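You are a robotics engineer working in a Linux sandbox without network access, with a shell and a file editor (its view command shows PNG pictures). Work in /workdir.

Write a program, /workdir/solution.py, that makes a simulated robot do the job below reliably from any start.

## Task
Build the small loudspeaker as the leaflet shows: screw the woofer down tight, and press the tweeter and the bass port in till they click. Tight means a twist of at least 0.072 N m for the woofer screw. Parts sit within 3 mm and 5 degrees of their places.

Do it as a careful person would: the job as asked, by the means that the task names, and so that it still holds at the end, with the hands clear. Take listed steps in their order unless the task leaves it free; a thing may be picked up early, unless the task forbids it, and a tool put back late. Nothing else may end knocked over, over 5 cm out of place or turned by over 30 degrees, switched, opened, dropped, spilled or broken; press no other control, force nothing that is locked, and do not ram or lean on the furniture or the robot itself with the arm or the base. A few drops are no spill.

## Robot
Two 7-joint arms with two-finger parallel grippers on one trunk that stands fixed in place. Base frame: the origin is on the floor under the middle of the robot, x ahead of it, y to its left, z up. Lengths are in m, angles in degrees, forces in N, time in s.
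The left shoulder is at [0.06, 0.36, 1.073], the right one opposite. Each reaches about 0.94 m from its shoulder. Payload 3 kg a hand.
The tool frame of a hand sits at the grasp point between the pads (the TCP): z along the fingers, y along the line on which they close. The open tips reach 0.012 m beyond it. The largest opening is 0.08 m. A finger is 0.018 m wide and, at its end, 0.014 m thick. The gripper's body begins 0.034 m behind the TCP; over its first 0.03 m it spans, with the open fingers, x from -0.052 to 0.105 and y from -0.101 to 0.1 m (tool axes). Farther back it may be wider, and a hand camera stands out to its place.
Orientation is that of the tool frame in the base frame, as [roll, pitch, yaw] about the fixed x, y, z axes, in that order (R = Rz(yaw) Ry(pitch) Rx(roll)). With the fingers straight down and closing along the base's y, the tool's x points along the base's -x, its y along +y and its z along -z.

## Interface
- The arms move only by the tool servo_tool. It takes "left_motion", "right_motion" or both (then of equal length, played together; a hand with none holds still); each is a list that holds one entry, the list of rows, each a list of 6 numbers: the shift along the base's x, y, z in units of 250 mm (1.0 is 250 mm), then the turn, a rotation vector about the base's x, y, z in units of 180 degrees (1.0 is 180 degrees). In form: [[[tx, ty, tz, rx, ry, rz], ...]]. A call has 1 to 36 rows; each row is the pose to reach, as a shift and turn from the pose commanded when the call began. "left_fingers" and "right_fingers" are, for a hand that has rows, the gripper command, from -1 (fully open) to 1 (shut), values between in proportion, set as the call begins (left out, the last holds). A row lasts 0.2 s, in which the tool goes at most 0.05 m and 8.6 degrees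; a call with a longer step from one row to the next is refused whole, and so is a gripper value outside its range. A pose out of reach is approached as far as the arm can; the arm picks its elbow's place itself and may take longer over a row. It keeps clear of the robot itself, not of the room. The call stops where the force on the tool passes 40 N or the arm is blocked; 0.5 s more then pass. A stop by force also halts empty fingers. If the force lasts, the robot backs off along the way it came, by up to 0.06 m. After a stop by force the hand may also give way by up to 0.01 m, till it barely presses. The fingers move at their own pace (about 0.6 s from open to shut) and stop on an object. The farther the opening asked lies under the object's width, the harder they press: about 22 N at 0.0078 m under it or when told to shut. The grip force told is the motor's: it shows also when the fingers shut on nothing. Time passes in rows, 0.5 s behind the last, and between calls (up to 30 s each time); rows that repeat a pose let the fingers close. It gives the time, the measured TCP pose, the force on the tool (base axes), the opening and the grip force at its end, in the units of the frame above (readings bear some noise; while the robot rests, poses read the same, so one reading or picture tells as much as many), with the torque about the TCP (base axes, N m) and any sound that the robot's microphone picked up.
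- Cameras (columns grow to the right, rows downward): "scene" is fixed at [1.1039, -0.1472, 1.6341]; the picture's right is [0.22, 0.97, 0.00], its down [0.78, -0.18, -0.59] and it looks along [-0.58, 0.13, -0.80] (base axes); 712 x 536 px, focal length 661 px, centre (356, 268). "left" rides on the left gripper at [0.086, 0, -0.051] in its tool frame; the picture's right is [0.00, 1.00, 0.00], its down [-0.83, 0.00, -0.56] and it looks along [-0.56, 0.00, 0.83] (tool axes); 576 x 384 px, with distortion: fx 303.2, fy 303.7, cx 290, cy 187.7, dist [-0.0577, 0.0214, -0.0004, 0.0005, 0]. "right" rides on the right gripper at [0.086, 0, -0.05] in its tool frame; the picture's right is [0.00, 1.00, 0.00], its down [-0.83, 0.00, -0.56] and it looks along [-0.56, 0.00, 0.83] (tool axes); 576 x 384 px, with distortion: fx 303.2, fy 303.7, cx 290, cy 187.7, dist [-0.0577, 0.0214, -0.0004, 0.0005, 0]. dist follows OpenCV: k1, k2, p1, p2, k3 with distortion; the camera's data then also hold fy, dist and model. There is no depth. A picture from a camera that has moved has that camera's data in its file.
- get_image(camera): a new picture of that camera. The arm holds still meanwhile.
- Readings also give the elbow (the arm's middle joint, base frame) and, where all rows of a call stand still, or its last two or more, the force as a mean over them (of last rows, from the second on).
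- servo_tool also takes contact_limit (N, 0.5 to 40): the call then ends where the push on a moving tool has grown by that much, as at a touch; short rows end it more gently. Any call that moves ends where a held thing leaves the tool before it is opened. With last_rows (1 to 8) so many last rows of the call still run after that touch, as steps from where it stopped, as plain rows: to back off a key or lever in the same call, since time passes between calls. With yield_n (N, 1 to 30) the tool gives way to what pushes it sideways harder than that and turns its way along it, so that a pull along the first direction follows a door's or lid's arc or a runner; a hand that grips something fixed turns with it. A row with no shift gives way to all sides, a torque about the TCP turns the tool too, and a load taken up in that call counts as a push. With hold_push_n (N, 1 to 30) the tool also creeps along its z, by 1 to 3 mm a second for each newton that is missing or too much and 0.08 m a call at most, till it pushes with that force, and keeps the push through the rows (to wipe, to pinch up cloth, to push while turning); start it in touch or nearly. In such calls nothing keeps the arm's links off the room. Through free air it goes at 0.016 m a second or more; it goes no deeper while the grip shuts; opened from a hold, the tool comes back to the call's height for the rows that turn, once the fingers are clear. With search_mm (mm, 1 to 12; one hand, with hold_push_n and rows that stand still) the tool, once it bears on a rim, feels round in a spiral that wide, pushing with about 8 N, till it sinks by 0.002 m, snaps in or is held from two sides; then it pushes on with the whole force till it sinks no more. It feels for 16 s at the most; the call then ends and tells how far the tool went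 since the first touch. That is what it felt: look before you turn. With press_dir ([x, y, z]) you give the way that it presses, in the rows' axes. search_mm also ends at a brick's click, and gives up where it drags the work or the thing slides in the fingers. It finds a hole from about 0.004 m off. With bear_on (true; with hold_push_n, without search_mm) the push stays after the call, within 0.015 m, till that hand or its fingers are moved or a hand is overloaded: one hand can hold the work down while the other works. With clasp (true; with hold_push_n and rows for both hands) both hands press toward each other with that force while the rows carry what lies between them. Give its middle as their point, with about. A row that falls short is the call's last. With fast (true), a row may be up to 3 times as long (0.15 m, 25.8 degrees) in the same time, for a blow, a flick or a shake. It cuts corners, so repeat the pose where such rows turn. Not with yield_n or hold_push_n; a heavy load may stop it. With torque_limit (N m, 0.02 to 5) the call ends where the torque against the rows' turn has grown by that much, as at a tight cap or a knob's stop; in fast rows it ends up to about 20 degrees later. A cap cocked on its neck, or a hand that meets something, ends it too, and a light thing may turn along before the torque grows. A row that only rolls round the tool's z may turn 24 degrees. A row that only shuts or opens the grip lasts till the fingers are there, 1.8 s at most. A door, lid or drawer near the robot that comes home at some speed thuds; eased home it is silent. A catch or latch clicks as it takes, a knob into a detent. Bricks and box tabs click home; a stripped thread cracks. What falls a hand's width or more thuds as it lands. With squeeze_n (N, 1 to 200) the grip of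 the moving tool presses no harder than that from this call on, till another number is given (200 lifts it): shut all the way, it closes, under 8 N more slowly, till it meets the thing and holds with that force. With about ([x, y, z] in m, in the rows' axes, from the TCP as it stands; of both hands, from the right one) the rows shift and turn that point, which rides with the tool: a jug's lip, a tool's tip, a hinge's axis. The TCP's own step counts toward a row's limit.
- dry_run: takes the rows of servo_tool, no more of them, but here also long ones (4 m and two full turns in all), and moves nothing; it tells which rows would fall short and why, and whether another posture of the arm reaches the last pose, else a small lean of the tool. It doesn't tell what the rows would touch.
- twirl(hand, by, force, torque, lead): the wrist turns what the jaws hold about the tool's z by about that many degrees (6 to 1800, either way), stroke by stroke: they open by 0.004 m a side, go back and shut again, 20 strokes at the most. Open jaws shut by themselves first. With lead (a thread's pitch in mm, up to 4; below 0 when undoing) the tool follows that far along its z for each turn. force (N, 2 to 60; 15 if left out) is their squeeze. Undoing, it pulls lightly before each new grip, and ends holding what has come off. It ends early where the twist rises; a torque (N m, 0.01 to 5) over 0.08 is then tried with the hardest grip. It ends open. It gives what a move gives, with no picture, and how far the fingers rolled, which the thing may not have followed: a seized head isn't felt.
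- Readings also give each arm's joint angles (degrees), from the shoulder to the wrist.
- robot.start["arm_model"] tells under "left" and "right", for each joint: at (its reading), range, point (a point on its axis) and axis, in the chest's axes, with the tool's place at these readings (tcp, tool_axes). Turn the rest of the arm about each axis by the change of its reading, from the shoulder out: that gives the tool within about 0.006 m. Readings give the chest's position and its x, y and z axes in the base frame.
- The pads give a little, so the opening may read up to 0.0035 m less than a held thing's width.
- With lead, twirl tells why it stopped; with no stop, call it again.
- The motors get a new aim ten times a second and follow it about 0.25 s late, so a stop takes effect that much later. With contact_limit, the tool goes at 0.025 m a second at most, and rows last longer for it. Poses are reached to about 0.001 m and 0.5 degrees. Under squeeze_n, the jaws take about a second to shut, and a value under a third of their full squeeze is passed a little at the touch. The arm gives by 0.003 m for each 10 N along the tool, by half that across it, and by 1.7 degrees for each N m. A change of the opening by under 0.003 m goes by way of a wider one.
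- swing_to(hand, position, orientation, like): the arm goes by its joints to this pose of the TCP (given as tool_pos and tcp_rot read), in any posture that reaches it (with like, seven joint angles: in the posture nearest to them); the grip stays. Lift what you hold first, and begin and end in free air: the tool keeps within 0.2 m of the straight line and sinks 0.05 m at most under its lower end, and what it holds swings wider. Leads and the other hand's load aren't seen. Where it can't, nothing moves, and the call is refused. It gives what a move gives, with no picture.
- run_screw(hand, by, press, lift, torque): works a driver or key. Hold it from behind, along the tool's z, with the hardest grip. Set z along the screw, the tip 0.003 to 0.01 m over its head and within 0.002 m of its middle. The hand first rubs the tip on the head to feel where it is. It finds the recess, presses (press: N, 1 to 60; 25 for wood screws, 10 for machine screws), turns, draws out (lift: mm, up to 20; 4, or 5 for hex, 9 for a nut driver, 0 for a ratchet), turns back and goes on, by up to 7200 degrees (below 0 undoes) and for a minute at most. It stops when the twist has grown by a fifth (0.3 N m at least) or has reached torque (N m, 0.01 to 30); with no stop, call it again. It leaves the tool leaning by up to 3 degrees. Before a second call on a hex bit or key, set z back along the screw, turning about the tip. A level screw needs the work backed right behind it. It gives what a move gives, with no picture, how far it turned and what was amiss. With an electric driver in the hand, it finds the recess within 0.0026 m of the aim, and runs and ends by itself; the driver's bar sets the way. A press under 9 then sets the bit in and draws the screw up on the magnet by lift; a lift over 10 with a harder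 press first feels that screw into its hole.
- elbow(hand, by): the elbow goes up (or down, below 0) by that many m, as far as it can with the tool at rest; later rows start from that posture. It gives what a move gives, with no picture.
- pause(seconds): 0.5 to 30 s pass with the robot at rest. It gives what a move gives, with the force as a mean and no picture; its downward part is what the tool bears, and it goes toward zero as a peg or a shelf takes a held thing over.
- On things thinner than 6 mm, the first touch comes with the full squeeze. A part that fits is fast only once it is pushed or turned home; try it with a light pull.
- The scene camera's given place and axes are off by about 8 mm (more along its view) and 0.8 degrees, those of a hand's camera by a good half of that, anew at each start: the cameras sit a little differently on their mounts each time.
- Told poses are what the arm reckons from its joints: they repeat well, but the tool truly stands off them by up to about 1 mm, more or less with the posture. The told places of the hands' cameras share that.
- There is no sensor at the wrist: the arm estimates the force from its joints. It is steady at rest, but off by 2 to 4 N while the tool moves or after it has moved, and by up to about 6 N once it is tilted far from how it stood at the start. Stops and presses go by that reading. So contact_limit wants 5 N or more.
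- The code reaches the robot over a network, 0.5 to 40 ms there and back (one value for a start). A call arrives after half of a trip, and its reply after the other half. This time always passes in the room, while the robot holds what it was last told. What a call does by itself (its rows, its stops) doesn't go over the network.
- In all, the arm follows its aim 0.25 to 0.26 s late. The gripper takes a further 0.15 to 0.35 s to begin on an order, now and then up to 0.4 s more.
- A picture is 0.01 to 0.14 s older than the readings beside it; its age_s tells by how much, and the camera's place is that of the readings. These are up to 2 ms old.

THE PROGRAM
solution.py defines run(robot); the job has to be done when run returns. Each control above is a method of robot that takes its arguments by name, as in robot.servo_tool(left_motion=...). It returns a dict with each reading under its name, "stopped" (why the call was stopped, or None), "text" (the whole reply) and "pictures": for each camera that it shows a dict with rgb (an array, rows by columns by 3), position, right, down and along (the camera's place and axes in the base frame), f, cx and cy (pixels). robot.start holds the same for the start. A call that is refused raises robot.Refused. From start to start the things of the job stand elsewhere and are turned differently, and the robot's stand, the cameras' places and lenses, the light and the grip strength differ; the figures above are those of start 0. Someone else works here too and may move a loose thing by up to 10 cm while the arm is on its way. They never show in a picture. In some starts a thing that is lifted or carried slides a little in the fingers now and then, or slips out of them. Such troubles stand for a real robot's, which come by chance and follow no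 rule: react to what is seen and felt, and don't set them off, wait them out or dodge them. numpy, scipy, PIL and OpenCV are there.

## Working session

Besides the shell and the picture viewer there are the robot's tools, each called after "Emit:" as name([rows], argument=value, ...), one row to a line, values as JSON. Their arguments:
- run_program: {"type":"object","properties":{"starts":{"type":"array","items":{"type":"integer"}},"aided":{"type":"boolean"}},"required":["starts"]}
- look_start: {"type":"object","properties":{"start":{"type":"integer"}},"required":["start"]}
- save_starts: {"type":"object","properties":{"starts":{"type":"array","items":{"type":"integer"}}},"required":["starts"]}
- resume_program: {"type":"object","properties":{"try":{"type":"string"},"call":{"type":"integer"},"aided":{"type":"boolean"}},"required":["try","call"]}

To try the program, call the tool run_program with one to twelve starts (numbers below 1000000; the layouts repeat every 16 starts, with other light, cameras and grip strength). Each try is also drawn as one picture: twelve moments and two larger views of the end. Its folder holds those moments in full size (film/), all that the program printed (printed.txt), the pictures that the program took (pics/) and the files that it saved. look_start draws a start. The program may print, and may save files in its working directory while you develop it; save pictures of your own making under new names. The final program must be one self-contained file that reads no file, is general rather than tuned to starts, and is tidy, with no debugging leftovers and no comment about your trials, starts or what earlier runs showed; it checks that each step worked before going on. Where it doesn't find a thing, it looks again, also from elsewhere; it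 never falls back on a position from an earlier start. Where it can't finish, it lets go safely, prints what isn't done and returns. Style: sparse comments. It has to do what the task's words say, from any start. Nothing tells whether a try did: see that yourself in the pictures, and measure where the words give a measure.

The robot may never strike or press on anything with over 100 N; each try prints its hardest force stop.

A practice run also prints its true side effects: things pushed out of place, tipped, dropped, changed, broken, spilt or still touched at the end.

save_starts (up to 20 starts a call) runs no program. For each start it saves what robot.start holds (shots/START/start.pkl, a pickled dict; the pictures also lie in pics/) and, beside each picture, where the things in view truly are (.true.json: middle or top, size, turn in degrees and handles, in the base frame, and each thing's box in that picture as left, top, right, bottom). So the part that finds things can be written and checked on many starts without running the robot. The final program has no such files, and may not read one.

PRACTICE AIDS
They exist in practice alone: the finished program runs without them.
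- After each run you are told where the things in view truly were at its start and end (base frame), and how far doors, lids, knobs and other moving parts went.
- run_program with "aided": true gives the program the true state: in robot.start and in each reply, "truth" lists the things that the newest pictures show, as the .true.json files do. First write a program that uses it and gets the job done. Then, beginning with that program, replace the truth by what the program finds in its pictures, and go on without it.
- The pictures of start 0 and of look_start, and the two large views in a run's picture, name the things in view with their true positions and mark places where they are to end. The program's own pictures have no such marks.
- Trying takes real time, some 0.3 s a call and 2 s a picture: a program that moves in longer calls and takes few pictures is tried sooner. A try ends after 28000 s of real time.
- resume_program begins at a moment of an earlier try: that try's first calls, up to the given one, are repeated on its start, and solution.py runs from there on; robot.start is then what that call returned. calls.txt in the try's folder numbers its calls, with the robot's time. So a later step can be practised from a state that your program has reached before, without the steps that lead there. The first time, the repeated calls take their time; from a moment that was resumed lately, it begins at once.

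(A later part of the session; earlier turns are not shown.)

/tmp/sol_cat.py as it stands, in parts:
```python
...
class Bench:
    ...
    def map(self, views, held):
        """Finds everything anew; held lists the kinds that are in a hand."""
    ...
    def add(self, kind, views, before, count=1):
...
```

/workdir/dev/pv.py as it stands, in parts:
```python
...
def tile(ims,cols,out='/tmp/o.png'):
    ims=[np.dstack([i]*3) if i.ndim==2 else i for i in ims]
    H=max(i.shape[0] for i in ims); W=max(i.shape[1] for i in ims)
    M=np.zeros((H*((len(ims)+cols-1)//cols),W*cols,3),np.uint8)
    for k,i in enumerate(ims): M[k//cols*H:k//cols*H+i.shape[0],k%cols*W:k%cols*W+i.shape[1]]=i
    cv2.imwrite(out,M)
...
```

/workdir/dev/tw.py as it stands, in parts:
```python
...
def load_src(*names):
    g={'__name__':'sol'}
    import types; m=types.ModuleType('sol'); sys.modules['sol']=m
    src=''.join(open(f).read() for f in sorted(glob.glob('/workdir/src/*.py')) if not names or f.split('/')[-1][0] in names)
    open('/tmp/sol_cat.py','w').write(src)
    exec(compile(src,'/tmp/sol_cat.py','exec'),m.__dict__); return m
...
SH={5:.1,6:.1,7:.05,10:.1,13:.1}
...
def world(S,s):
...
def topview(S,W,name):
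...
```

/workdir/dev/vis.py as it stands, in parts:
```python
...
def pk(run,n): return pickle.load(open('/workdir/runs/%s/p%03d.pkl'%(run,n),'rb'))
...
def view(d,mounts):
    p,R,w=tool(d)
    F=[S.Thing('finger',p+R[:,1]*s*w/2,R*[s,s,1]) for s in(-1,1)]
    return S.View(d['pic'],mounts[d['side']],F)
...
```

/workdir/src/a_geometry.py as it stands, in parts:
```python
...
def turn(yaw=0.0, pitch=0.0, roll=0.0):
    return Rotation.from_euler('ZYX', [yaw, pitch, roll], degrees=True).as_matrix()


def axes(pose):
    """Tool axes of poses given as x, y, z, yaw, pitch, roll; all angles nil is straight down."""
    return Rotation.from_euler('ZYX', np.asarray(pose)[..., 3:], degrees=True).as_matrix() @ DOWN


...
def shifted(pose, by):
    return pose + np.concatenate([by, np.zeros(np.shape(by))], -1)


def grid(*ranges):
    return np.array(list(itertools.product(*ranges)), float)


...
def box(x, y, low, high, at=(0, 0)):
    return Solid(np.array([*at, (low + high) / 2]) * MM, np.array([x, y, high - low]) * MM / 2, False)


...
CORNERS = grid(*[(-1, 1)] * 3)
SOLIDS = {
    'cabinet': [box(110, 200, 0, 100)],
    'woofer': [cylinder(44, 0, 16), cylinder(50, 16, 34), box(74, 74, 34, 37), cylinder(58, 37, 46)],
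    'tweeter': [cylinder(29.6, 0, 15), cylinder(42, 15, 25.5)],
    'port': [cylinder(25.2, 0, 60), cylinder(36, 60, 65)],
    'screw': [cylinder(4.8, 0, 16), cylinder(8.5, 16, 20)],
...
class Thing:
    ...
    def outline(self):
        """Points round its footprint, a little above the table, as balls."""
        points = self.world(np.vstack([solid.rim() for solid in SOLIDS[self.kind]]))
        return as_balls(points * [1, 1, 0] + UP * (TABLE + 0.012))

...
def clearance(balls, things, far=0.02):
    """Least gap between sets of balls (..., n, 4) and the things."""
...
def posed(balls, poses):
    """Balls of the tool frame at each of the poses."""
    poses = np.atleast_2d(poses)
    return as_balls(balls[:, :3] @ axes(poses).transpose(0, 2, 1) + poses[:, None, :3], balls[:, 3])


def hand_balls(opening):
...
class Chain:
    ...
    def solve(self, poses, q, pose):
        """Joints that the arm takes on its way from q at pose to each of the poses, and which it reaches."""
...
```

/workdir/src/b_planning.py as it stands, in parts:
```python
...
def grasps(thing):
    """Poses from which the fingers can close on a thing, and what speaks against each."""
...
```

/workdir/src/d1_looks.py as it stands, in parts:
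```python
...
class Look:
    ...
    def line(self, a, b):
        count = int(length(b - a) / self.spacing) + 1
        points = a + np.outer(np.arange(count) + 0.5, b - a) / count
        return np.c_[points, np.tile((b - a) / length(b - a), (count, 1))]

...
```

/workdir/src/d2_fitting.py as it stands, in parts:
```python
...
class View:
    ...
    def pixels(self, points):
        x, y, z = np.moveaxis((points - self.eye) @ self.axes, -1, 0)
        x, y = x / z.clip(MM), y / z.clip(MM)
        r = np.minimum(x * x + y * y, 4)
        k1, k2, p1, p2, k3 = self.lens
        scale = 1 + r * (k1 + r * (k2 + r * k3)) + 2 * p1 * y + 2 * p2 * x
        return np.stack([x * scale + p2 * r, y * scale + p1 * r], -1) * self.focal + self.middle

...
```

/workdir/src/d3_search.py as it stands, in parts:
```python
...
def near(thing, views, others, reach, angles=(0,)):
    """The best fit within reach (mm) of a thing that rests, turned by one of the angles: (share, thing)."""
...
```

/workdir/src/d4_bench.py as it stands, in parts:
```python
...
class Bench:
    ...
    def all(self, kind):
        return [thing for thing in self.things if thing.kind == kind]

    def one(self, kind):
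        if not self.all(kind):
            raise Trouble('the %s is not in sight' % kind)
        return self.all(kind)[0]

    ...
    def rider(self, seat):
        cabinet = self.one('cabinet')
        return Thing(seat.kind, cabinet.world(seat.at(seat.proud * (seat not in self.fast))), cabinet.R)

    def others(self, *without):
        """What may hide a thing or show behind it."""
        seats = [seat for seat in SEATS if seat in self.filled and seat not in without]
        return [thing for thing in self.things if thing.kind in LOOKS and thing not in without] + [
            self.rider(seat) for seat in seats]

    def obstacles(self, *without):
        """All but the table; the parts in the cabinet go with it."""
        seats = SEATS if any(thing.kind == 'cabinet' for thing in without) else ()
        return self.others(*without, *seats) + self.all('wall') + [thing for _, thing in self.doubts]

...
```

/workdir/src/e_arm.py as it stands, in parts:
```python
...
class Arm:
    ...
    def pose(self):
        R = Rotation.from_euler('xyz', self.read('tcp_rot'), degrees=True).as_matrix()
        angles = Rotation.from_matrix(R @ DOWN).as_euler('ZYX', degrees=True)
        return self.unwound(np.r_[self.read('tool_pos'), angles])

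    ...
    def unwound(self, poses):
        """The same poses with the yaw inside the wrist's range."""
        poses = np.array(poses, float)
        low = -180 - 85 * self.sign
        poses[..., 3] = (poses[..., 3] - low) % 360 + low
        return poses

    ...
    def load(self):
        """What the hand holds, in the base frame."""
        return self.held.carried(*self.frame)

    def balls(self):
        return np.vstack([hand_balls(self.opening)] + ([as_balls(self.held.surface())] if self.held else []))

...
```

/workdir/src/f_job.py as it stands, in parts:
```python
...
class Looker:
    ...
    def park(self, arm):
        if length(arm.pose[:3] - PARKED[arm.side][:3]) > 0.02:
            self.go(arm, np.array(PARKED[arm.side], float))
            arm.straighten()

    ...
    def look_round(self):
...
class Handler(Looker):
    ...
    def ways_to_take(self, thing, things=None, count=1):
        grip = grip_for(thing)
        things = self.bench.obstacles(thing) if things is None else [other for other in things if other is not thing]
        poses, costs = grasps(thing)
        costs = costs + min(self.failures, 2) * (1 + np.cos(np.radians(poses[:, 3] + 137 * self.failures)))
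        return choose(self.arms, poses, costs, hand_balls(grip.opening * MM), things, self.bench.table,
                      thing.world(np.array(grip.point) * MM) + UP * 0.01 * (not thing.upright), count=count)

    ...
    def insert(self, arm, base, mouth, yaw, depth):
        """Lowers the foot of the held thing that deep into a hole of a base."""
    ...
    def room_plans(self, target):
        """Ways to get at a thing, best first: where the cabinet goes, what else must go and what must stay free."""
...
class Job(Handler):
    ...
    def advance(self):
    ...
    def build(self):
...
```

```bash
cd /workdir/dev && cat > fake.py <<'EOF'

# kinematic stand-in for the robot: checks planning only
import sys,traceback; sys.path.insert(0,'/workdir/dev')
from tw import *
S=load_src(); Rot=S.Rotation
class V:
    def __init__(s,m): s.mount=m
S.Arm.view=lambda s,masked=False:V(s.mount)
S.Arm.see_gripped=S.Arm.see_held=S.Bench.locate=S.Bench.align=S.fit_mount=lambda *a:None
S.Bench.find_cabinet=lambda s,v:[t for t in W if t.kind=='cabinet'][0]
def map_large(s,v,h):
    if len(s.things)<2:
        s.things=[t for t in W if t.kind!='table']; s.corners=np.array([[.338,-.159+SH.get(N%16,0)],[1.06,.45]])
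        s.floor=S.cv2.convexHull(np.float32(np.vstack([t.outline()[:,:2] for t in s.others()])))[:,0]
S.Bench.map_large=map_large; S.Bench.map_parts=lambda *a:None
S.Bench.check_seat=lambda s,seat,v:s.filled.add(seat)
S.Bench.in_seat=lambda s,seat,v:(0,s.rider(seat))
S.Job.run_down=lambda *a:True
def world2(n):
    W=world(S,n)
    for t in W:
        if t.kind=='wall': t.p[1]=max(t.p[1],0.51)
        if t.kind=='hand driver': t.p=t.p-t.R[:,0]*0.054+S.UP*.0155; t.R=t.R@S.turn(0,90)
    return W
class Fake:
    class Refused(Exception): pass
    def __init__(s,n):
        s.start=pickle.load(open(f'/workdir/shots/{n}/start.pkl','rb')); s.n=0; s.worst={}; s.q6=99
    def arm(s,side): return s.job.arms[side=='left']
    def swing_to(s,hand,**k):
        arm=s.arm(hand); q=np.radians([0,-10,0,110,0,80,0]); q,ok=arm.chain.solve(arm.pose[None],q,arm.pose); return {hand+'_joint angles':np.degrees(q[0])}
    def servo_tool(s,**kw):
        s.n+=1; side='left' if 'left_motion' in kw else 'right'; arm=s.arm(side)
        p0=arm.pose; q=arm.joints; last=p0; out={'stopped':None,'text':'snap' if sys._getframe(2).f_code.co_name=='press_home' else ''}
        for row in np.array(kw[side+'_motion'][0]):
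            R=Rot.from_rotvec(row[3:]*np.pi).as_matrix()@S.axes(p0); pose=arm.unwound(np.r_[p0[:3]+row[:3]*.25,Rot.from_matrix(R@S.DOWN).as_euler('ZYX',degrees=True)])
            assert np.linalg.norm(pose[:3]-last[:3])<=0.05 and np.degrees(Rot.from_matrix(R@S.axes(last).T).magnitude())<=8.6
            if np.abs(pose-last).max()>1e-6:
                qq,ok=arm.chain.solve(pose[None],q,last); q=qq[0]
                if not ok[0]: s.worst[sys._getframe(3).f_code.co_name]=(side,pose.round(2).tolist())
            last=pose
        out[side+'_tool_pos']=last[:3]; out[side+'_tcp_rot']=Rot.from_matrix(S.axes(last)).as_euler('xyz',degrees=True); out[side+'_joint angles']=np.degrees(q)
        if side+'_fingers' in kw:
            w=(1-kw[side+'_fingers'])*0.04
            if w==0:
                f=sys._getframe(3); w=f.f_locals['grip'].width/1000; print(side[0]+':'+f.f_locals['thing'].kind,last[3:].round().astype(int).tolist(),end=' ')
            out[side+'_grip_width']=w; out[side+'_grasp_force']=20
        return out
def attempt(self,action,*a):
    try: action(*a); return True
    except S.Trouble as e: print('TROUBLE',e,[f.name for f in traceback.extract_tb(e.__traceback__)][2:]); self.failures+=2; return False
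S.Job.attempt=attempt
if __name__=='__main__':
  for N in map(int,sys.argv[1:]) if len(sys.argv)>1 else range(16):
    W=world2(N); r=Fake(N); r.job=S.Job(r); t0=time.time()
    print('==',N,end=' ')
    r.job.build()
    print('   calls',r.n,'time',round(time.time()-t0),r.worst,flush=True)
EOF
(timeout 570 python fake.py 0 1 2 3 4 5 6 7 > /tmp/o1 2>&1 & timeout 570 python fake.py 8 9 10 11 12 13 14 15 > /tmp/o2 2>&1; wait; cat /tmp/o1 /tmp/o2)
```

```text
== 0 l:woofer [-6, 0, 0] l:woofer [-6, 0, 0] r:screw [86, -5, -8] r:screw [86, -5, -8] r:screw [-76, 35, 0] r:screw [-76, 35, 0] r:screw [180, 45, 0] r:screw [180, 45, 0] l:cabinet [0, 0, 0] l:cabinet [0, 0, 0] r:screw [151, 5, 0] r:screw [151, 5, 0] l:cabinet [-12, 0, 0] l:cabinet [-12, 0, 0] l:driver [26, 0, 0] l:driver [26, 0, 0] r:tweeter [-22, -5, 0] r:tweeter [-22, -5, 0] l:port [-2, 5, 0] l:port [-2, 5, 0] The loudspeaker is built.
   calls 192 time 14 {}
== 1 r:woofer [-5, 0, 0] r:woofer [-5, 0, 0] r:screw [-87, 0, 0] r:screw [-87, 0, 0] r:screw [93, 10, 0] r:screw [93, 10, 0] r:screw [2, -25, 0] r:screw [2, -25, 0] r:screw [214, 5, 16] r:screw [214, 5, 16] l:driver [-9, 0, 0] l:driver [-9, 0, 0] l:tweeter [-56, 5, 0] l:tweeter [-56, 5, 0] r:port [3, 5, 0] r:port [3, 5, 0] The loudspeaker is built.
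   calls 174 time 13 {}
== 2 r:woofer [-35, 0, 0] r:woofer [-35, 0, 0] r:screw [-9, -15, 0] r:screw [-9, -15, 0] r:screw [125, 35, 0] r:screw [125, 35, 0] r:screw [-81, 40, 0] r:screw [-81, 40, 0] l:cabinet [0, 0, 0] l:cabinet [0, 0, 0] r:screw [216, 0, -16] r:screw [216, 0, -16] l:driver [-7, 0, 0] l:driver [-7, 0, 0] l:tweeter [-37, 15, 0] l:tweeter [-37, 15, 0] r:port [6, 0, 0] r:port [6, 0, 0] The loudspeaker is built.
   calls 184 time 13 {}
== 3 l:woofer [-71, 0, 0] l:woofer [-71, 0, 0] l:screw [-145, 10, 0] l:screw [-145, 10, 0] r:screw [-2, 15, 0] r:screw [-2, 15, 0] l:screw [3, 0, -8] l:screw [3, 0, -8] r:screw [190, -10, -8] r:screw [190, -10, -8] l:driver [-17, 0, 0] l:driver [-17, 0, 0] l:tweeter [-9, 10, 0] l:tweeter [-9, 10, 0] r:port [3, 0, 0] r:port [3, 0, 0] The loudspeaker is built.
   calls 176 time 11 {}
== 4 r:woofer [-14, 0, 0] r:woofer [-14, 0, 0] r:screw [67, 10, 0] r:screw [67, 10, 0] r:screw [-3, -10, 0] r:screw [-3, -10, 0] l:screw [79, 35, 0] l:screw [79, 35, 0] r:screw [-87, 40, 0] r:screw [-87, 40, 0] l:driver [23, 0, 0] l:driver [23, 0, 0] r:tweeter [115, 10, 0] r:tweeter [115, 10, 0] l:port [-42, 5, 0] l:port [-42, 5, 0] The loudspeaker is built.
   calls 171 time 12 {}
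== 5 r:woofer [-44, 0, 0] r:woofer [-44, 0, 0] l:screw [88, 25, 0] l:screw [88, 25, 0] l:port [-25, 5, 0] l:port [-25, 5, 0] l:screw [-188, 35, 0] l:screw [-188, 35, 0] l:cabinet [1, 0, 0] l:cabinet [1, 0, 0] r:screw [88, -10, 0] r:screw [88, -10, 0] TROUBLE no room to take the screw ['<lambda>', 'fit', 'fetch']
TROUBLE no room to take the screw ['<lambda>', 'fit', 'fetch']
TROUBLE no room to take the screw ['<lambda>', 'fit', 'fetch']
Not done: put the screws in; put the cabinet back; drive the screws; check the screws; set the tweeter in; press the tweeter home; set the bass port in; press the bass port home.
   calls 131 time 230 {}
== 6 r:woofer [-28, 0, 0] r:woofer [-28, 0, 0] l:screw [-61, 5, 0] l:screw [-61, 5, 0] r:screw [-67, 0, 0] r:screw [-67, 0, 0] l:screw [-4, -5, 0] l:screw [-4, -5, 0] r:screw [-49, 35, 0] r:screw [-49, 35, 0] l:driver [0, 0, 0] l:driver [0, 0, 0] l:tweeter [-99, 15, 0] l:tweeter [-99, 15, 0] r:port [4, 0, 0] r:port [4, 0, 0] The loudspeaker is built.
   calls 173 time 9 {}
== 7 r:woofer [-19, 0, 0] r:woofer [-19, 0, 0] r:screw [-71, 25, 0] r:screw [-71, 25, 0] l:screw [-1, -25, 8] l:screw [-1, -25, 8] r:screw [-87, 40, 0] r:screw [-87, 40, 0] l:screw [33, 25, -16] l:screw [33, 25, -16] l:driver [6, 0, 0] l:driver [6, 0, 0] l:tweeter [-150, 20, 0] l:tweeter [-150, 20, 0] l:port [-81, 5, 0] l:port [-81, 5, 0] The loudspeaker is built.
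   calls 171 time 14 {}
== 8 r:woofer [-24, 0, 0] r:woofer [-24, 0, 0] r:screw [5, 5, 0] r:screw [5, 5, 0] r:screw [-92, 15, 0] r:screw [-92, 15, 0] r:screw [-37, -15, -8] r:screw [-37, -15, -8] r:cabinet [-3, 0, 0] r:cabinet [-3, 0, 0] l:screw [-171, 5, 0] l:screw [-171, 5, 0] r:cabinet [21, 0, 0] r:cabinet [21, 0, 0] l:driver [8, 0, 0] l:driver [8, 0, 0] l:tweeter [-17, 10, 0] l:tweeter [-17, 10, 0] r:port [157, 25, 0] r:port [157, 25, 0] The loudspeaker is built.
   calls 189 time 13 {}
== 9 r:woofer [-42, 0, 0] r:woofer [-42, 0, 0] r:screw [104, 35, 0] r:screw [104, 35, 0] r:screw [175, 40, 0] r:screw [175, 40, 0] r:screw [-3, -25, 16] r:screw [-3, -25, 16] l:cabinet [3, 0, 0] l:cabinet [3, 0, 0] l:screw [-83, 5, 0] l:screw [-83, 5, 0] r:cabinet [3, 0, 0] r:cabinet [3, 0, 0] l:driver [13, 0, 0] l:driver [13, 0, 0] l:tweeter [-58, 5, 0] l:tweeter [-58, 5, 0] r:port [13, 5, 0] r:port [13, 5, 0] The loudspeaker is built.
   calls 190 time 17 {}
== 10 r:woofer [-35, 0, 0] r:woofer [-35, 0, 0] l:screw [3, -5, 0] l:screw [3, -5, 0] r:screw [85, -10, 0] r:screw [85, -10, 0] l:screw [24, 35, 8] l:screw [24, 35, 8] r:port [0, 0, 0] r:port [0, 0, 0] l:screw [0, -15, 8] l:screw [0, -15, 8] l:driver [8, 0, 0] l:driver [8, 0, 0] l:tweeter [-93, 5, 0] l:tweeter [-93, 5, 0] r:port [0, 0, 0] r:port [0, 0, 0] The loudspeaker is built.
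   calls 185 time 14 {}
== 11 l:woofer [-30, 0, 0] l:woofer [-30, 0, 0] r:screw [87, 0, 0] r:screw [87, 0, 0] r:screw [91, -5, 8] r:screw [91, -5, 8] r:screw [1, -20, 8] r:screw [1, -20, 8] r:screw [-64, 30, 0] r:screw [-64, 30, 0] l:driver [28, 0, 0] l:driver [28, 0, 0] l:tweeter [-50, 10, 0] l:tweeter [-50, 10, 0] r:port [3, 5, 0] r:port [3, 5, 0] The loudspeaker is built.
   calls 174 time 14 {}
== 12 r:woofer [-16, 0, 0] r:woofer [-16, 0, 0] r:screw [-16, -5, 8] r:screw [-16, -5, 8] r:screw [-78, 30, 0] r:screw [-78, 30, 0] r:screw [200, 5, 16] r:screw [200, 5, 16] l:screw [64, 40, -8] l:screw [64, 40, -8] l:driver [-13, 0, 0] l:driver [-13, 0, 0] l:tweeter [-7, 10, 0] l:tweeter [-7, 10, 0] r:port [88, 0, 0] r:port [88, 0, 0] The loudspeaker is built.
   calls 175 time 13 {}
== 13 r:woofer [-40, 0, 0] r:woofer [-40, 0, 0] r:screw [-5, 5, 0] r:screw [-5, 5, 0] r:screw [95, 15, 0] r:screw [95, 15, 0] l:screw [-116, 25, 8] l:screw [-116, 25, 8] l:screw [3, -5, 0] l:screw [3, -5, 0] l:driver [-21, 0, 0] l:driver [-21, 0, 0] l:tweeter [-98, 10, 0] l:tweeter [-98, 10, 0] r:port [4, 0, 0] r:port [4, 0, 0] The loudspeaker is built.
   calls 169 time 15 {}
== 14 l:woofer [3, 0, 0] l:woofer [3, 0, 0] l:screw [-52, 15, 0] l:screw [-52, 15, 0] r:screw [-83, 20, 0] r:screw [-83, 20, 0] l:screw [-162, 35, 0] l:screw [-162, 35, 0] r:screw [-4, -20, 24] r:screw [-4, -20, 24] l:driver [-4, 0, 0] l:driver [-4, 0, 0] l:tweeter [-5, 10, 0] l:tweeter [-5, 10, 0] l:port [-73, 0, 0] l:port [-73, 0, 0] The loudspeaker is built.
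   calls 176 time 13 {}
== 15 r:woofer [-27, 0, 0] r:woofer [-27, 0, 0] r:screw [81, 0, 0] r:screw [81, 0, 0] l:screw [-64, -5, -8] l:screw [-64, -5, -8] r:screw [107, 30, -8] r:screw [107, 30, -8] r:screw [-11, -20, 16] r:screw [-11, -20, 16] l:driver [-6, 0, 0] l:driver [-6, 0, 0] l:tweeter [-49, 10, 0] l:tweeter [-49, 10, 0] r:port [2, 5, 0] r:port [2, 5, 0] The loudspeaker is built.
   calls 174 time 15 {}
```

```bash
cd /workdir/dev && cat > f5.py <<'EOF'
import fake; from fake import *
import cv2
fake.N=N=5; fake.W=W=world2(N); r=Fake(N); j=r.job=S.Job(r); ims=[topview(S,W,'start')]
j.look_round(); j.mapped=True
for i in range(4): j.advance()
ims.append(topview(S,j.bench.things,'stuck'))
t=j.bench.one('screw'); print(t.p)
for o in j.bench.things:
    if o is not t: print(o.kind,len(j.ways_to_take(t,j.bench.obstacles(o))),end='; ')
P=j.room_plans(t); print(len(P),[(round(p[0],1),(p[1].p-j.bench.one('cabinet').p).round(3)[:2].tolist(),[m.kind for m in p[2]]) for p in P[:12]])
print([(o.kind,len(j.ways_to_take(o))) for o in j.bench.things if o.kind in S.GRIPS])
cv2.imwrite('/tmp/a.png',np.hstack(ims))
EOF
python f5.py
```

```text
r:woofer [-44, 0, 0] r:woofer [-44, 0, 0] l:screw [88, 25, 0] l:screw [88, 25, 0] l:port [-25, 5, 0] l:port [-25, 5, 0] l:screw [-188, 35, 0] l:screw [-188, 35, 0] l:cabinet [1, 0, 0] l:cabinet [1, 0, 0] r:screw [88, -10, 0] r:screw [88, -10, 0] [0.789 0.166 0.73 ]
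cabinet 0; tweeter 0; wall 0; leaflet 0; driver 1; hand driver 0; stand 0; block 0; rack 1; port 0; 350 [(np.float64(2.4), [-0.015, 0.0], []), (np.float64(2.4), [0.0, -0.015], []), (np.float64(2.4), [0.015, 0.0], []), (np.float64(2.5), [-0.015, -0.015], []), (np.float64(2.5), [0.015, -0.015], []), (np.float64(2.8), [-0.03, 0.0], []), (np.float64(2.8), [0.03, 0.0], []), (np.float64(2.9), [-0.03, -0.015], []), (np.float64(2.9), [0.03, -0.015], []), (np.float64(2.9), [0.03, 0.015], []), (np.float64(2.9), [0.0, 0.0], []), (np.float64(2.9), [0.0, 0.0], [])]
[('cabinet', 1), ('screw', 0), ('tweeter', 1), ('driver', 1), ('block', 1), ('port', 1)]
```

View /tmp/a.png

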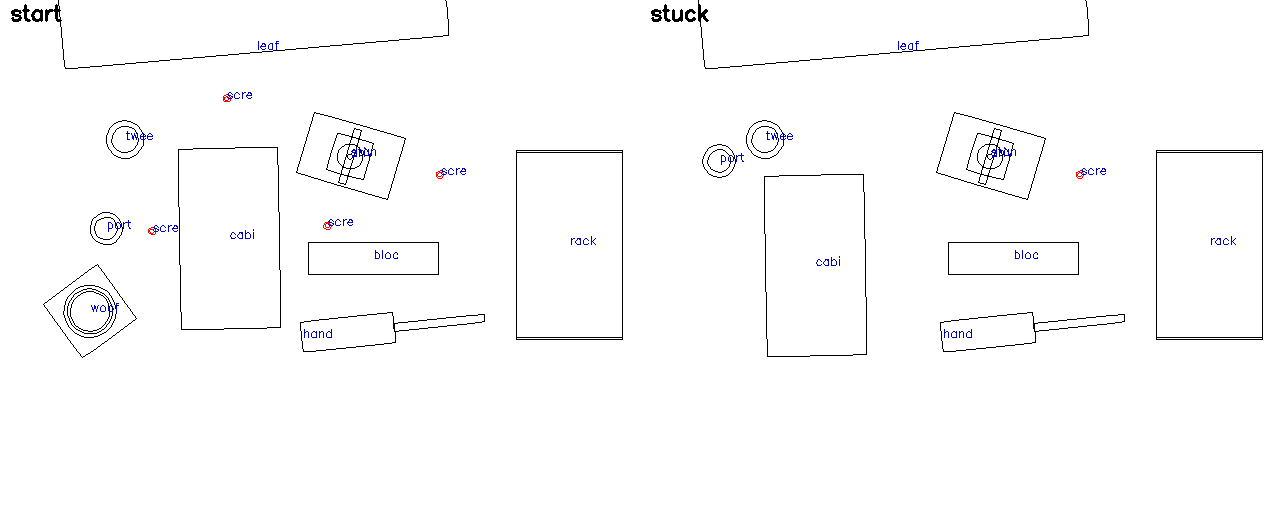

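```bash
cd /workdir/dev && grep -n "'rack'\|'driver'\|'stand'" ../src_old_aided/a_geometry.py; cat > r1.py <<'EOF'
from vis import *
C=pickle.load(open('/workdir/dev/cal.pkl','rb')); ims=[]
for run,ns in (('034_start5',(1,2,8)),('035_start30',(1,2,8))):
    M,c,O=C[run]; D=[pk(run,n) for n in range(1,18)]; V=[view(d,M) for d in D]
    sh=.1 if run=='034_start5' else 0
    r=S.near(S.Thing('rack',np.array([.935,-.012+sh,.73])),V,[],6)[1]; print(r.p,r.yaw)
    print({(t['name'],tuple(t['centre']),tuple(t['size'])) for d in D for t in d['last']['truth'] if 'valve' in t['name']})
    for n in (1,2,4):
        v=V[n]; im=np.clip(v.rgb[...,::-1]*1.2,0,255).astype(np.uint8); im=cv2.resize(im,None,fx=2,fy=2)
        P=v.pixels(r.world(S.SOLIDS['rack'][1].middle+S.CORNERS*S.SOLIDS['rack'][1].half))*2
        for a,b in S.itertools.combinations(range(8),2):
            if S.CORNERS[a]@S.CORNERS[b]==1: cv2.line(im,tuple(np.int32(P[a])),tuple(np.int32(P[b])),(0,255,0),1)
        cc=np.int32(v.pixels(r.world([0,0,.06]))*2); im=cv2.copyMakeBorder(im,400,400,400,400,0); cc=np.clip(cc,0,[1152,768])
        ims.append(im[cc[1]+250:cc[1]+550,cc[0]+200:cc[0]+600][::-1,::-1])
cv2.imwrite('/tmp/a.png',np.vstack([np.hstack(ims[:3]),np.hstack(ims[3:])]))
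EOF
python r1.py
```

```text
84:    'driver': [cylinder(6, 0, 90), cylinder(28, 90, 115), box(8, 62, 98, 107), box(42, 42, 115, 220)],
85:    'stand': [box(105, 70, 0, 70)],
88:    'rack': [box(118, 222, 0, 18), box(118, 206, 18, 140)],
[0.94 0.09 0.73] -0.08250687859351118
{('power valve', (0.899, 0.088, 0.804), (0.046, 0.046, 0.127)), ('power valve', (0.899, 0.168, 0.804), (0.046, 0.046, 0.127)), ('driver valve', (0.899, 0.008, 0.786), (0.03, 0.03, 0.09))}
[ 0.94 -0.01  0.73] 0.18336585255258162
{('power valve', (0.899, -0.012, 0.804), (0.046, 0.046, 0.127)), ('driver valve', (0.899, -0.092, 0.786), (0.03, 0.03, 0.09)), ('power valve', (0.899, 0.068, 0.804), (0.046, 0.046, 0.127))}
```

View /tmp/a.png

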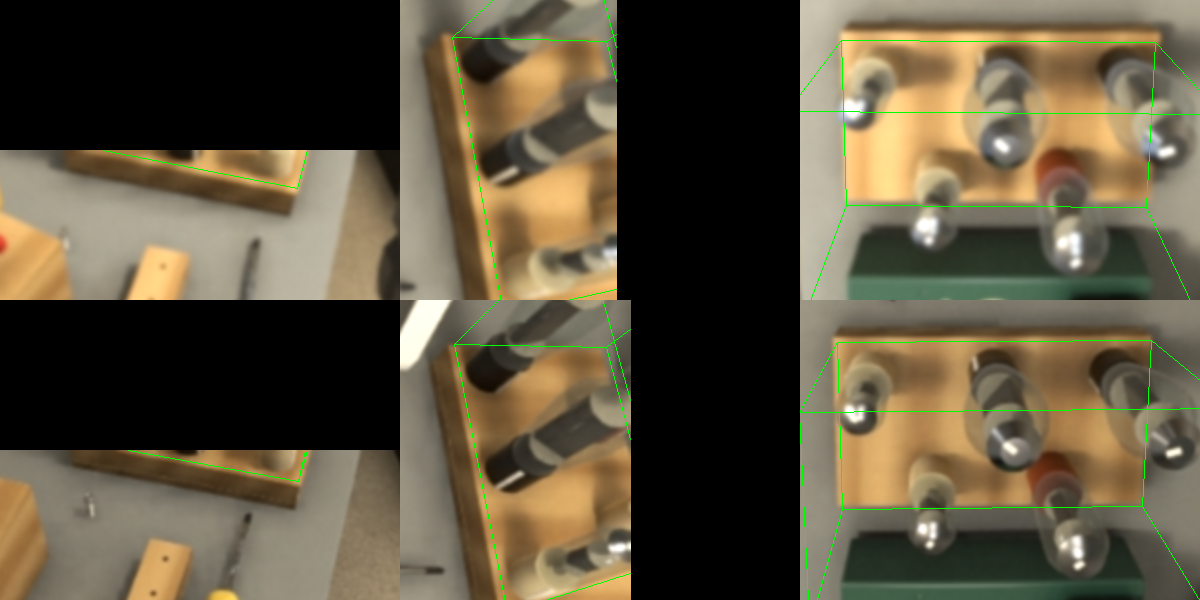

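```bash
cd /workdir/dev && grep -h "take<" ../runs/034_start5/log.txt | grep fingers | cut -c1-170 | awk 'NR%2==0' ; cat > f5.py <<'EOF'
import fake; from fake import *
fake.N=N=5; fake.W=W=world2(N); r=Fake(N); j=r.job=S.Job(r)
j.look_round(); j.mapped=True
t=max(j.bench.all('screw'),key=lambda t:t.p[0]); things=j.bench.obstacles(t)
poses,costs=S.grasps(t); B=S.hand_balls(.019)
gap=np.concatenate([np.minimum(S.clearance(S.posed(B,c),things,.012),S.clearance(S.posed(B,c),[j.bench.table])+.0025) for c in np.array_split(poses,60)])
ok=np.flatnonzero(gap>.004); print(len(ok))
for arm in j.arms:
    own=arm.unwound(poses[ok]); q,reach=arm.chain.solve(own,arm.joints,arm.pose); ag=S.clearance(arm.chain.balls(q),things+[j.bench.table],.03)
    print(arm.side,'reach',reach.sum(),'armgap',(ag>.004).sum(),'both',(reach&(ag>.004)).sum())
    seen=set()
    for i in np.argsort(costs[ok]):
        k=round(own[i,3])
        if k not in seen: seen.add(k); print('   ',own[i,3:].round(),'gap',round(gap[ok[i]]*1000,1),reach[i],round(ag[i]*1000),np.degrees(q[i]).round())
EOF
python f5.py
```

```text
49 t70.1 r fingers<take<fit [0.4003, 0.0145, 0.78] [-179.9, 0.2, 135.8] w0.0568 F[1.8, 1.1, 1.9] q[51, 26, -3, 135, 3, 20, 90] 
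68 t101.8 l fingers<take<set_screw<set_screws [0.551, 0.2543, 0.7554] [-172.1, -24.9, -91.8] w0.0078 F[-1.2, 0.9, -0.4] q[-4, 31, 16, 132, 69, 16, 32] 
248
right reach 0 armgap 6 both 0
    [-43.   5.   0.] gap 8.2 False -90 [35. 95.  2. 38.  3. 98. 78.]
    [17.  5.  0.] gap 5.5 False -88 [ 36.  95.   2.  38.  -1. 121.  17.]
    [-33.  10.  -8.] gap 4.6 False -93 [ 36.  95.   6.  38.   5. 175.  75.]
    [ 7. 10.  8.] gap 5.3 False -98 [ 34.  95.   8.  38.   2. 125.  27.]
    [27.  5.  8.] gap 4.3 False -96 [ 34.  95.   8.  38.   0. 114.   6.]
    [207. -10.   8.] gap 4.3 False -88 [  45.   95.   -5.   38.  -20.  151. -200.]
    [-3. 10. 16.] gap 4.2 False -101 [31. 95. 14. 38.  5. 91. 34.]
    [-53.  -5. -16.] gap 4.3 False -55 [ 30.  95.  -6.  38.  21. 175. 110.]
    [197. -15.  16.] gap 5.9 False -76 [  47.   95.  -29.   38.  -58.  169. -205.]
    [-23.   5. -24.] gap 5.5 False -80 [ 48.  95. -10.  38. -89. 173. -39.]
left reach 198 armgap 0 both 0
    [-43.   5.   0.] gap 8.2 True -41 [ 11.  67.   7.  59. -10.  59. -23.]
    [17.  5.  0.] gap 5.5 True -42 [11. 67.  5. 59. -3. 59. 32.]
    [-33.  10.  -8.] gap 4.6 False -24 [ 11.  79.   7.  38.  -2.  78. -18.]
    [ 7. 10.  8.] gap 5.3 False -24 [14. 80.  5. 38. -8. 79. 24.]
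    [27.  5.  8.] gap 4.3 True -22 [13. 73.  5. 47. -8. 70. 45.]
    [-153.  -10.    8.] gap 4.3 True -37 [   3.   66.   14.   63.   -1.   55. -142.]
    [-3. 10. 16.] gap 4.2 False -26 [ 17.  81.   3.  38. -16.  82.  18.]
    [-53.  -5. -16.] gap 4.3 True -23 [  7.  70.   9.  53.   7.  64. -47.]
    [-163.  -15.   16.] gap 5.9 True -29 [   1.   70.   16.   57.    7.   61. -157.]
    [-23.   5. -24.] gap 5.5 True -12 [  6.  75.   8.  44.  15.  72. -19.]
```

```bash
cd /workdir && cat runs/034_start5/printed.txt | cut -c1-200; grep -h "take<" runs/034_start5/log.txt | grep fingers | cut -c1-170; ls runs | grep -E "start(5|21|37)$"; cat runs/035_start37/printed.txt | cut -c1-200;  grep -h "take<" runs/035_start37/log.txt | grep fingers | cut -c1-170; diff <(sed -n '/^class Chain/,$p' src/a_geometry.py) <(sed -n '/^class Chain/,$p' src_old_aided/a_geometry.py)
```

```text
   insert screw 1.3 0 [ 1.  -0.7  1.5]
   insert screw -1.3 0 [-1.4 -0.2  2.2]
   insert screw 0 1.3 [0.5 1.1 1.6]
  call 103 feel<<genexpr><take<set_screw< ['stopped in row 6 (left hand): the arm was blocked (forearm on somethin']
  call 104 feel<<genexpr><take<set_screw< ['stopped in row 6 (left hand): the arm was blocked (forearm on somethin']
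  call 105 feel<<genexpr><take<set_screw< ['stopped in row 5 (left hand): the arm was blocked (forearm on somethin']
TROUBLE something is in the way at the screw call 105
['set_screws', 'set_screw', 'take']
48 t68.6 r fingers<take<fit [0.4003, 0.0145, 0.78] [-179.9, 0.2, 135.8] w0.0568 F[1.9, 1.1, 2.0] q[51, 26, -3, 135, 3, 20, 90] 
49 t70.1 r fingers<take<fit [0.4003, 0.0145, 0.78] [-179.9, 0.2, 135.8] w0.0568 F[1.8, 1.1, 1.9] q[51, 26, -3, 135, 3, 20, 90] 
67 t100.2 l fingers<take<set_screw<set_screws [0.551, 0.2543, 0.7554] [-172.1, -24.9, -91.8] w0.0078 F[-0.8, 1.1, -0.5] q[-4, 31, 16, 132, 69, 16, 32] 
68 t101.8 l fingers<take<set_screw<set_screws [0.551, 0.2543, 0.7554] [-172.1, -24.9, -91.8] w0.0078 F[-1.2, 0.9, -0.4] q[-4, 31, 16, 132, 69, 16, 32] 
034_start5
035_start37
!! CHANGED driver [0.69  0.187 0.736] -> [0.683 0.182 0.736] tilt 2 t 149.9
!! CHANGED stand [0.69  0.187 0.73 ] -> [0.682 0.184 0.73 ] tilt 0 t 149.9
moving port [-0.045  0.045  0.   ] 0
moving cabinet [-0.06 -0.03  0.  ] 0
   insert screw 1.3 0 [-0.5  1.3  2. ]
   insert screw -1.3 0 [ 0.6 -1.4  1.9]
   insert screw 0 1.3 [-1.2 -1.3  1.5]
   insert screw 0 -1.3 [0.6 1.1 1.7]
back cabinet
  call 222 drive<drive_screws ['stopped in row 8 (left hand): the force on the tool passed its limit a']
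   drive 0 8.0 [((0.7),0,0.11,73),((3.6),0,-0.06,-102),((5.8),0,0.08,-31),((5.4),1,-0.07,-168),((6.3),0,0.04,-168),((5.4),1,-0.08,-173)]
  call 235 drive<drive_screws ['stopped in row 30 (left hand): the force on the tool passed its limit ']
   drive 3 7.1 [((0.7),0,-0.06,-19),((2.9),0,-0.12,-63),((5.2),1,-0.05,99),((6.2),0,0.34,99),((6.1),1,0.02,94),((6.3),0,-0.04,94),((5.1),1,-0.08,90)]
   drive 1 7.2 [((0.6),0,-0.01,14),((3.0),0,-0.12,21),((6.0),0,0.01,157),((5.2),1,-0.11,153),((5.9),0,-0.08,142),((5.4),1,-0.1,130)]
   drive 2 7.4 [((0.7),0,0.07,147),((3.1),0,-0.02,139),((4.9),1,-0.02,-70),((5.8),0,0.04,-70),((5.7),1,0.0,-74),((6.0),0,-0.09,-74),((5.2),1,-0.16,-99)]
!! CHANGED driver [0.6832 0.1831 0.7893] -> [0.682 0.184 0.736] tilt 1 t 499.7
47 t67.0 r fingers<take<fit [0.4, 0.0139, 0.7803] [-179.6, -0.2, 136.2] w0.0566 F[-0.8, 0.5, 1.2] q[56, 26, -7, 134, 9, 20, 85] 
48 t68.6 r fingers<take<fit [0.4, 0.0139, 0.7803] [-179.6, -0.2, 136.2] w0.0566 F[-0.7, 0.5, 1.2] q[56, 26, -7, 134, 9, 20, 85] 
66 t99.2 l fingers<take<set_screw<set_screws [0.5522, 0.2534, 0.7526] [179.9, -25.2, -92.1] w0.0077 F[1.3, -0.4, 0.2] q[11, 31, -1, 129, 60, 30, 42] 
67 t100.7 l fingers<take<set_screw<set_screws [0.5522, 0.2534, 0.7526] [179.9, -25.2, -92.1] w0.0077 F[1.3, -0.2, 0.0] q[11, 31, -1, 129, 60, 30, 42] 
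87 t141.7 l fingers<take<set_screw<set_screws [0.7881, 0.1622, 0.7546] [156.0, 14.6, -163.2] w0.0079 F[0.7, 0.5, 1.7] q[15, 68, 10, 58, -41, 64, 61] 
88 t143.2 l fingers<take<set_screw<set_screws [0.788, 0.1622, 0.7546] [156.0, 14.6, -163.2] w0.0079 F[0.4, 0.3, 1.6] q[15, 68, 10, 58, -41, 64, 61] 
105 t170.5 r fingers<take<shift<make_room<set_screws [0.4183, 0.1062, 0.7958] [179.8, 0.0, -175.0] w0.0341 F[0.6, 0.9, 0.5] q[32, 34, 20, 118, -22, 31, 62] 
106 t172.0 r fingers<take<shift<make_room<set_screws [0.4183, 0.1062, 0.7958] [179.8, 0.0, -175.0] w0.0341 F[0.6, 0.8, 0.5] q[32, 34, 20, 118, -22, 31, 62] 
121 t197.3 l fingers<take<set_screw<set_screws [0.465, 0.1028, 0.7545] [179.9, -35.1, 2.3] w0.0077 F[-0.2, 0.4, -0.3] q[25, 28, 7, 135, -123, 26, -28] 
122 t198.8 l fingers<take<set_screw<set_screws [0.465, 0.1028, 0.7545] [179.9, -35.1, 2.3] w0.0077 F[-0.5, 0.4, -0.2] q[25, 28, 7, 135, -123, 26, -28] 
139 t223.3 l fingers<take<shift<make_room<set_screws [0.5537, 0.1865, 0.8268] [-179.8, 0.0, -178.9] w0.0199 F[0.4, 1.5, 3.3] q[18, 21, 1, 133, 0, 27, 21] 
140 t224.9 l fingers<take<shift<make_room<set_screws [0.5536, 0.1865, 0.8268] [-179.9, 0.0, -178.9] w0.0199 F[1.1, 1.4, 0.8] q[18, 21, 1, 133, 0, 27, 21] 
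151 t245.5 r fingers<take<set_screw<set_screws [0.6642, 0.1073, 0.7523] [179.8, 10.0, -91.8] w0.0077 F[-0.5, 0.9, 0.8] q[25, 63, 16, 71, -9, 41, -50] 
152 t247.0 r fingers<take<set_screw<set_screws [0.6642, 0.1073, 0.7523] [179.8, 10.0, -91.8] w0.0077 F[-0.4, 0.9, 0.8] q[25, 63, 16, 71, -9, 41, -50] 
195 t295.5 l fingers<take<shift<put_back [0.4935, 0.1561, 0.827] [179.9, 0.2, -178.8] w0.0198 F[1.5, 0.5, 0.6] q[20, 16, 4, 141, -3, 23, 29] 
196 t297.0 l fingers<take<shift<put_back [0.4934, 0.1561, 0.827] [179.9, 0.2, -178.9] w0.0199 F[0.9, 0.3, -0.1] q[20, 16, 4, 141, -3, 23, 29] 
207 t313.0 l fingers<take<drive_screws [0.6827, 0.1817, 0.9304] [-180.0, 0.0, 175.3] w0.042 F[-0.4, 0.1, 1.4] q[13, 26, 3, 104, -2, 50, 12] 
208 t314.5 l fingers<take<drive_screws [0.6827, 0.1817, 0.9304] [-180.0, 0.0, 175.3] w0.042 F[-0.3, 0.0, 1.5] q[13, 26, 3, 104, -2, 50, 12] 
286 t505.0 r fingers<take<fit [0.4376, 0.2051, 0.7541] [-179.9, 5.1, 177.9] w0.0413 F[-1.0, 0.6, 0.6] q[41, 51, 17, 94, -29, 37, 78] 
287 t506.5 r fingers<take<fit [0.4376, 0.2051, 0.7541] [-179.9, 5.1, 177.9] w0.0413 F[-0.9, 0.7, 0.4] q[41, 51, 17, 94, -29, 37, 78] 
319 t550.2 l fingers<take<fit [0.3739, 0.1521, 0.795] [-180.0, -9.8, 175.1] w0.0343 F[1.8, 0.1, -0.5] q[17, 12, 14, 154, 4, 23, 23] 
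320 t551.7 l fingers<take<fit [0.3739, 0.1521, 0.795] [-180.0, -9.8, 175.1] w0.0343 F[1.8, 0.3, -0.5] q[17, 12, 14, 154, 4, 23, 23] 
5c5
<         self.limits[[3, 5], 0] = np.radians([38, 9])
---
>         self.limits[3, 0] = np.radians(38)
```

```bash
cd /workdir/dev && cat > f5.py <<'EOF'
import fake; from fake import *
fake.N=N=5; fake.W=W=world2(N); r=Fake(N); j=r.job=S.Job(r)
j.look_round(); j.mapped=True
t=max(j.bench.all('screw'),key=lambda t:t.p[0]); things=j.bench.obstacles(t); arm=j.arms[1]; j.park(arm)
G=S.grid((5.5,8),range(0,360,5),range(-50,56,5),range(-32,33,8)); P=np.c_[np.tile(t.world([0,0,.018]),(len(G),1)),G[:,1:]]; poses=S.shifted(P,-S.axes(P)[:,:,2]*G[:,:1]/1000)
B=S.hand_balls(.019)
for name,rack in (('box',S.SOLIDS['rack']),('valves',[S.box(118,210,0,28)]+[S.replace(S.box(48,48,28,140,(x,y)),round=True) for x in(-36,36) for y in(-80,0,80)])):
  S.SOLIDS['rack']=rack
  gap=np.concatenate([np.minimum(S.clearance(S.posed(B,c),things,.012),S.clearance(S.posed(B,c),[j.bench.table])+.0025) for c in np.array_split(poses,120)])
  ok=np.flatnonzero(gap>.003); print(name,len(ok))
  for q3 in (0,-25,25,-45,45):
    q0=arm.chain.solve(arm.pose[None],np.radians([-q3*.0,20 if q3 else -10,q3,110,0,80,0]),arm.pose)[0][0]
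    own=arm.unwound(poses[ok]); q,reach=arm.chain.solve(own,q0,arm.pose); ag=S.clearance(arm.chain.balls(q),things+[j.bench.table],.03)
    good=np.flatnonzero(reach&(ag>.002)); print(' q3',q3,np.degrees(q0).round(),len(good))
    for i in good[np.argsort(-np.minimum(gap[ok[good]],ag[good]))][:3]: print('     ',own[i,3:].round(),'gap',round(gap[ok[i]]*1000,1),round(ag[i]*1000),np.degrees(q[i]).round())
EOF
python f5.py
```

```text
box 251
 q3 0 [  2. -19.   3. 107.   1.  92.   6.] 3
      [-20.   5. -32.] gap 4.9 3 [  4.  78.   9.  41.  22.  75. -20.]
      [-45. -15. -32.] gap 3.1 4 [  3.  74.   9.  48.  26.  71. -55.]
      [-35.  -5. -32.] gap 4.9 2 [  4.  77.   9.  43.  22.  74. -38.]
 q3 -25 [ 22. -20. -12. 107.  -4.  93.  10.] 5
      [-20.   5. -32.] gap 4.9 5 [ 10.  78.  -5.  40.  36.  78. -23.]
      [-35.  -5. -32.] gap 4.9 4 [ 10.  77.  -5.  42.  36.  77. -42.]
      [-40. -10. -32.] gap 4.0 3 [ 10.  75.  -5.  45.  38.  75. -50.]
 q3 25 [-16. -20.  18. 107.   6.  93.   1.] 2
      [-45. -15. -32.] gap 3.1 4 [ -4.  76.  22.  48.  12.  69. -51.]
      [-20.   5. -32.] gap 4.9 3 [ -1.  79.  21.  41.   9.  74. -17.]
 q3 -45 [ 37. -21. -24. 107.  -8.  93.  14.] 10
      [-35.  -5. -32.] gap 4.9 5 [ 14.  78. -16.  41.  48.  79. -44.]
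      [-20.   5. -32.] gap 4.9 6 [ 14.  79. -16.  39.  47.  80. -25.]
      [ 30. -15.  24.] gap 4.1 7 [ 31.  76. -22.  45.  -5.  71.  59.]
 q3 45 [-33. -23.  30. 106.  11.  94.  -4.] 1
      [-20.   5. -32.] gap 4.9 3 [ -6.  81.  32.  41.  -3.  74. -13.]
valves 352
 q3 0 [  2. -19.   3. 107.   1.  92.   6.] 3
      [-20.   5. -32.] gap 4.9 3 [  4.  78.   9.  41.  22.  75. -20.]
      [-45. -15. -32.] gap 3.1 4 [  3.  74.   9.  48.  26.  71. -55.]
      [-35.  -5. -32.] gap 4.9 2 [  4.  77.   9.  43.  22.  74. -38.]
 q3 -25 [ 22. -20. -12. 107.  -4.  93.  10.] 5
      [-20.   5. -32.] gap 4.9 5 [ 10.  78.  -5.  40.  36.  78. -23.]
      [-35.  -5. -32.] gap 4.9 4 [ 10.  77.  -5.  42.  36.  77. -42.]
      [-40. -10. -32.] gap 4.0 3 [ 10.  75.  -5.  45.  38.  75. -50.]
 q3 25 [-16. -20.  18. 107.   6.  93.   1.] 2
      [-45. -15. -32.] gap 3.1 4 [ -4.  76.  22.  48.  12.  69. -51.]
      [-20.   5. -32.] gap 4.9 3 [ -1.  79.  21.  41.   9.  74. -17.]
 q3 -45 [ 37. -21. -24. 107.  -8.  93.  14.] 10
      [-35.  -5. -32.] gap 4.9 5 [ 14.  78. -16.  41.  48.  79. -44.]
      [-20.   5. -32.] gap 4.9 6 [ 14.  79. -16.  39.  47.  80. -25.]
      [ 30. -15.  24.] gap 4.1 7 [ 31.  76. -22.  45.  -5.  71.  59.]
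 q3 45 [-33. -23.  30. 106.  11.  94.  -4.] 1
      [-20.   5. -32.] gap 4.9 3 [ -6.  81.  32.  41.  -3.  74. -13.]
```

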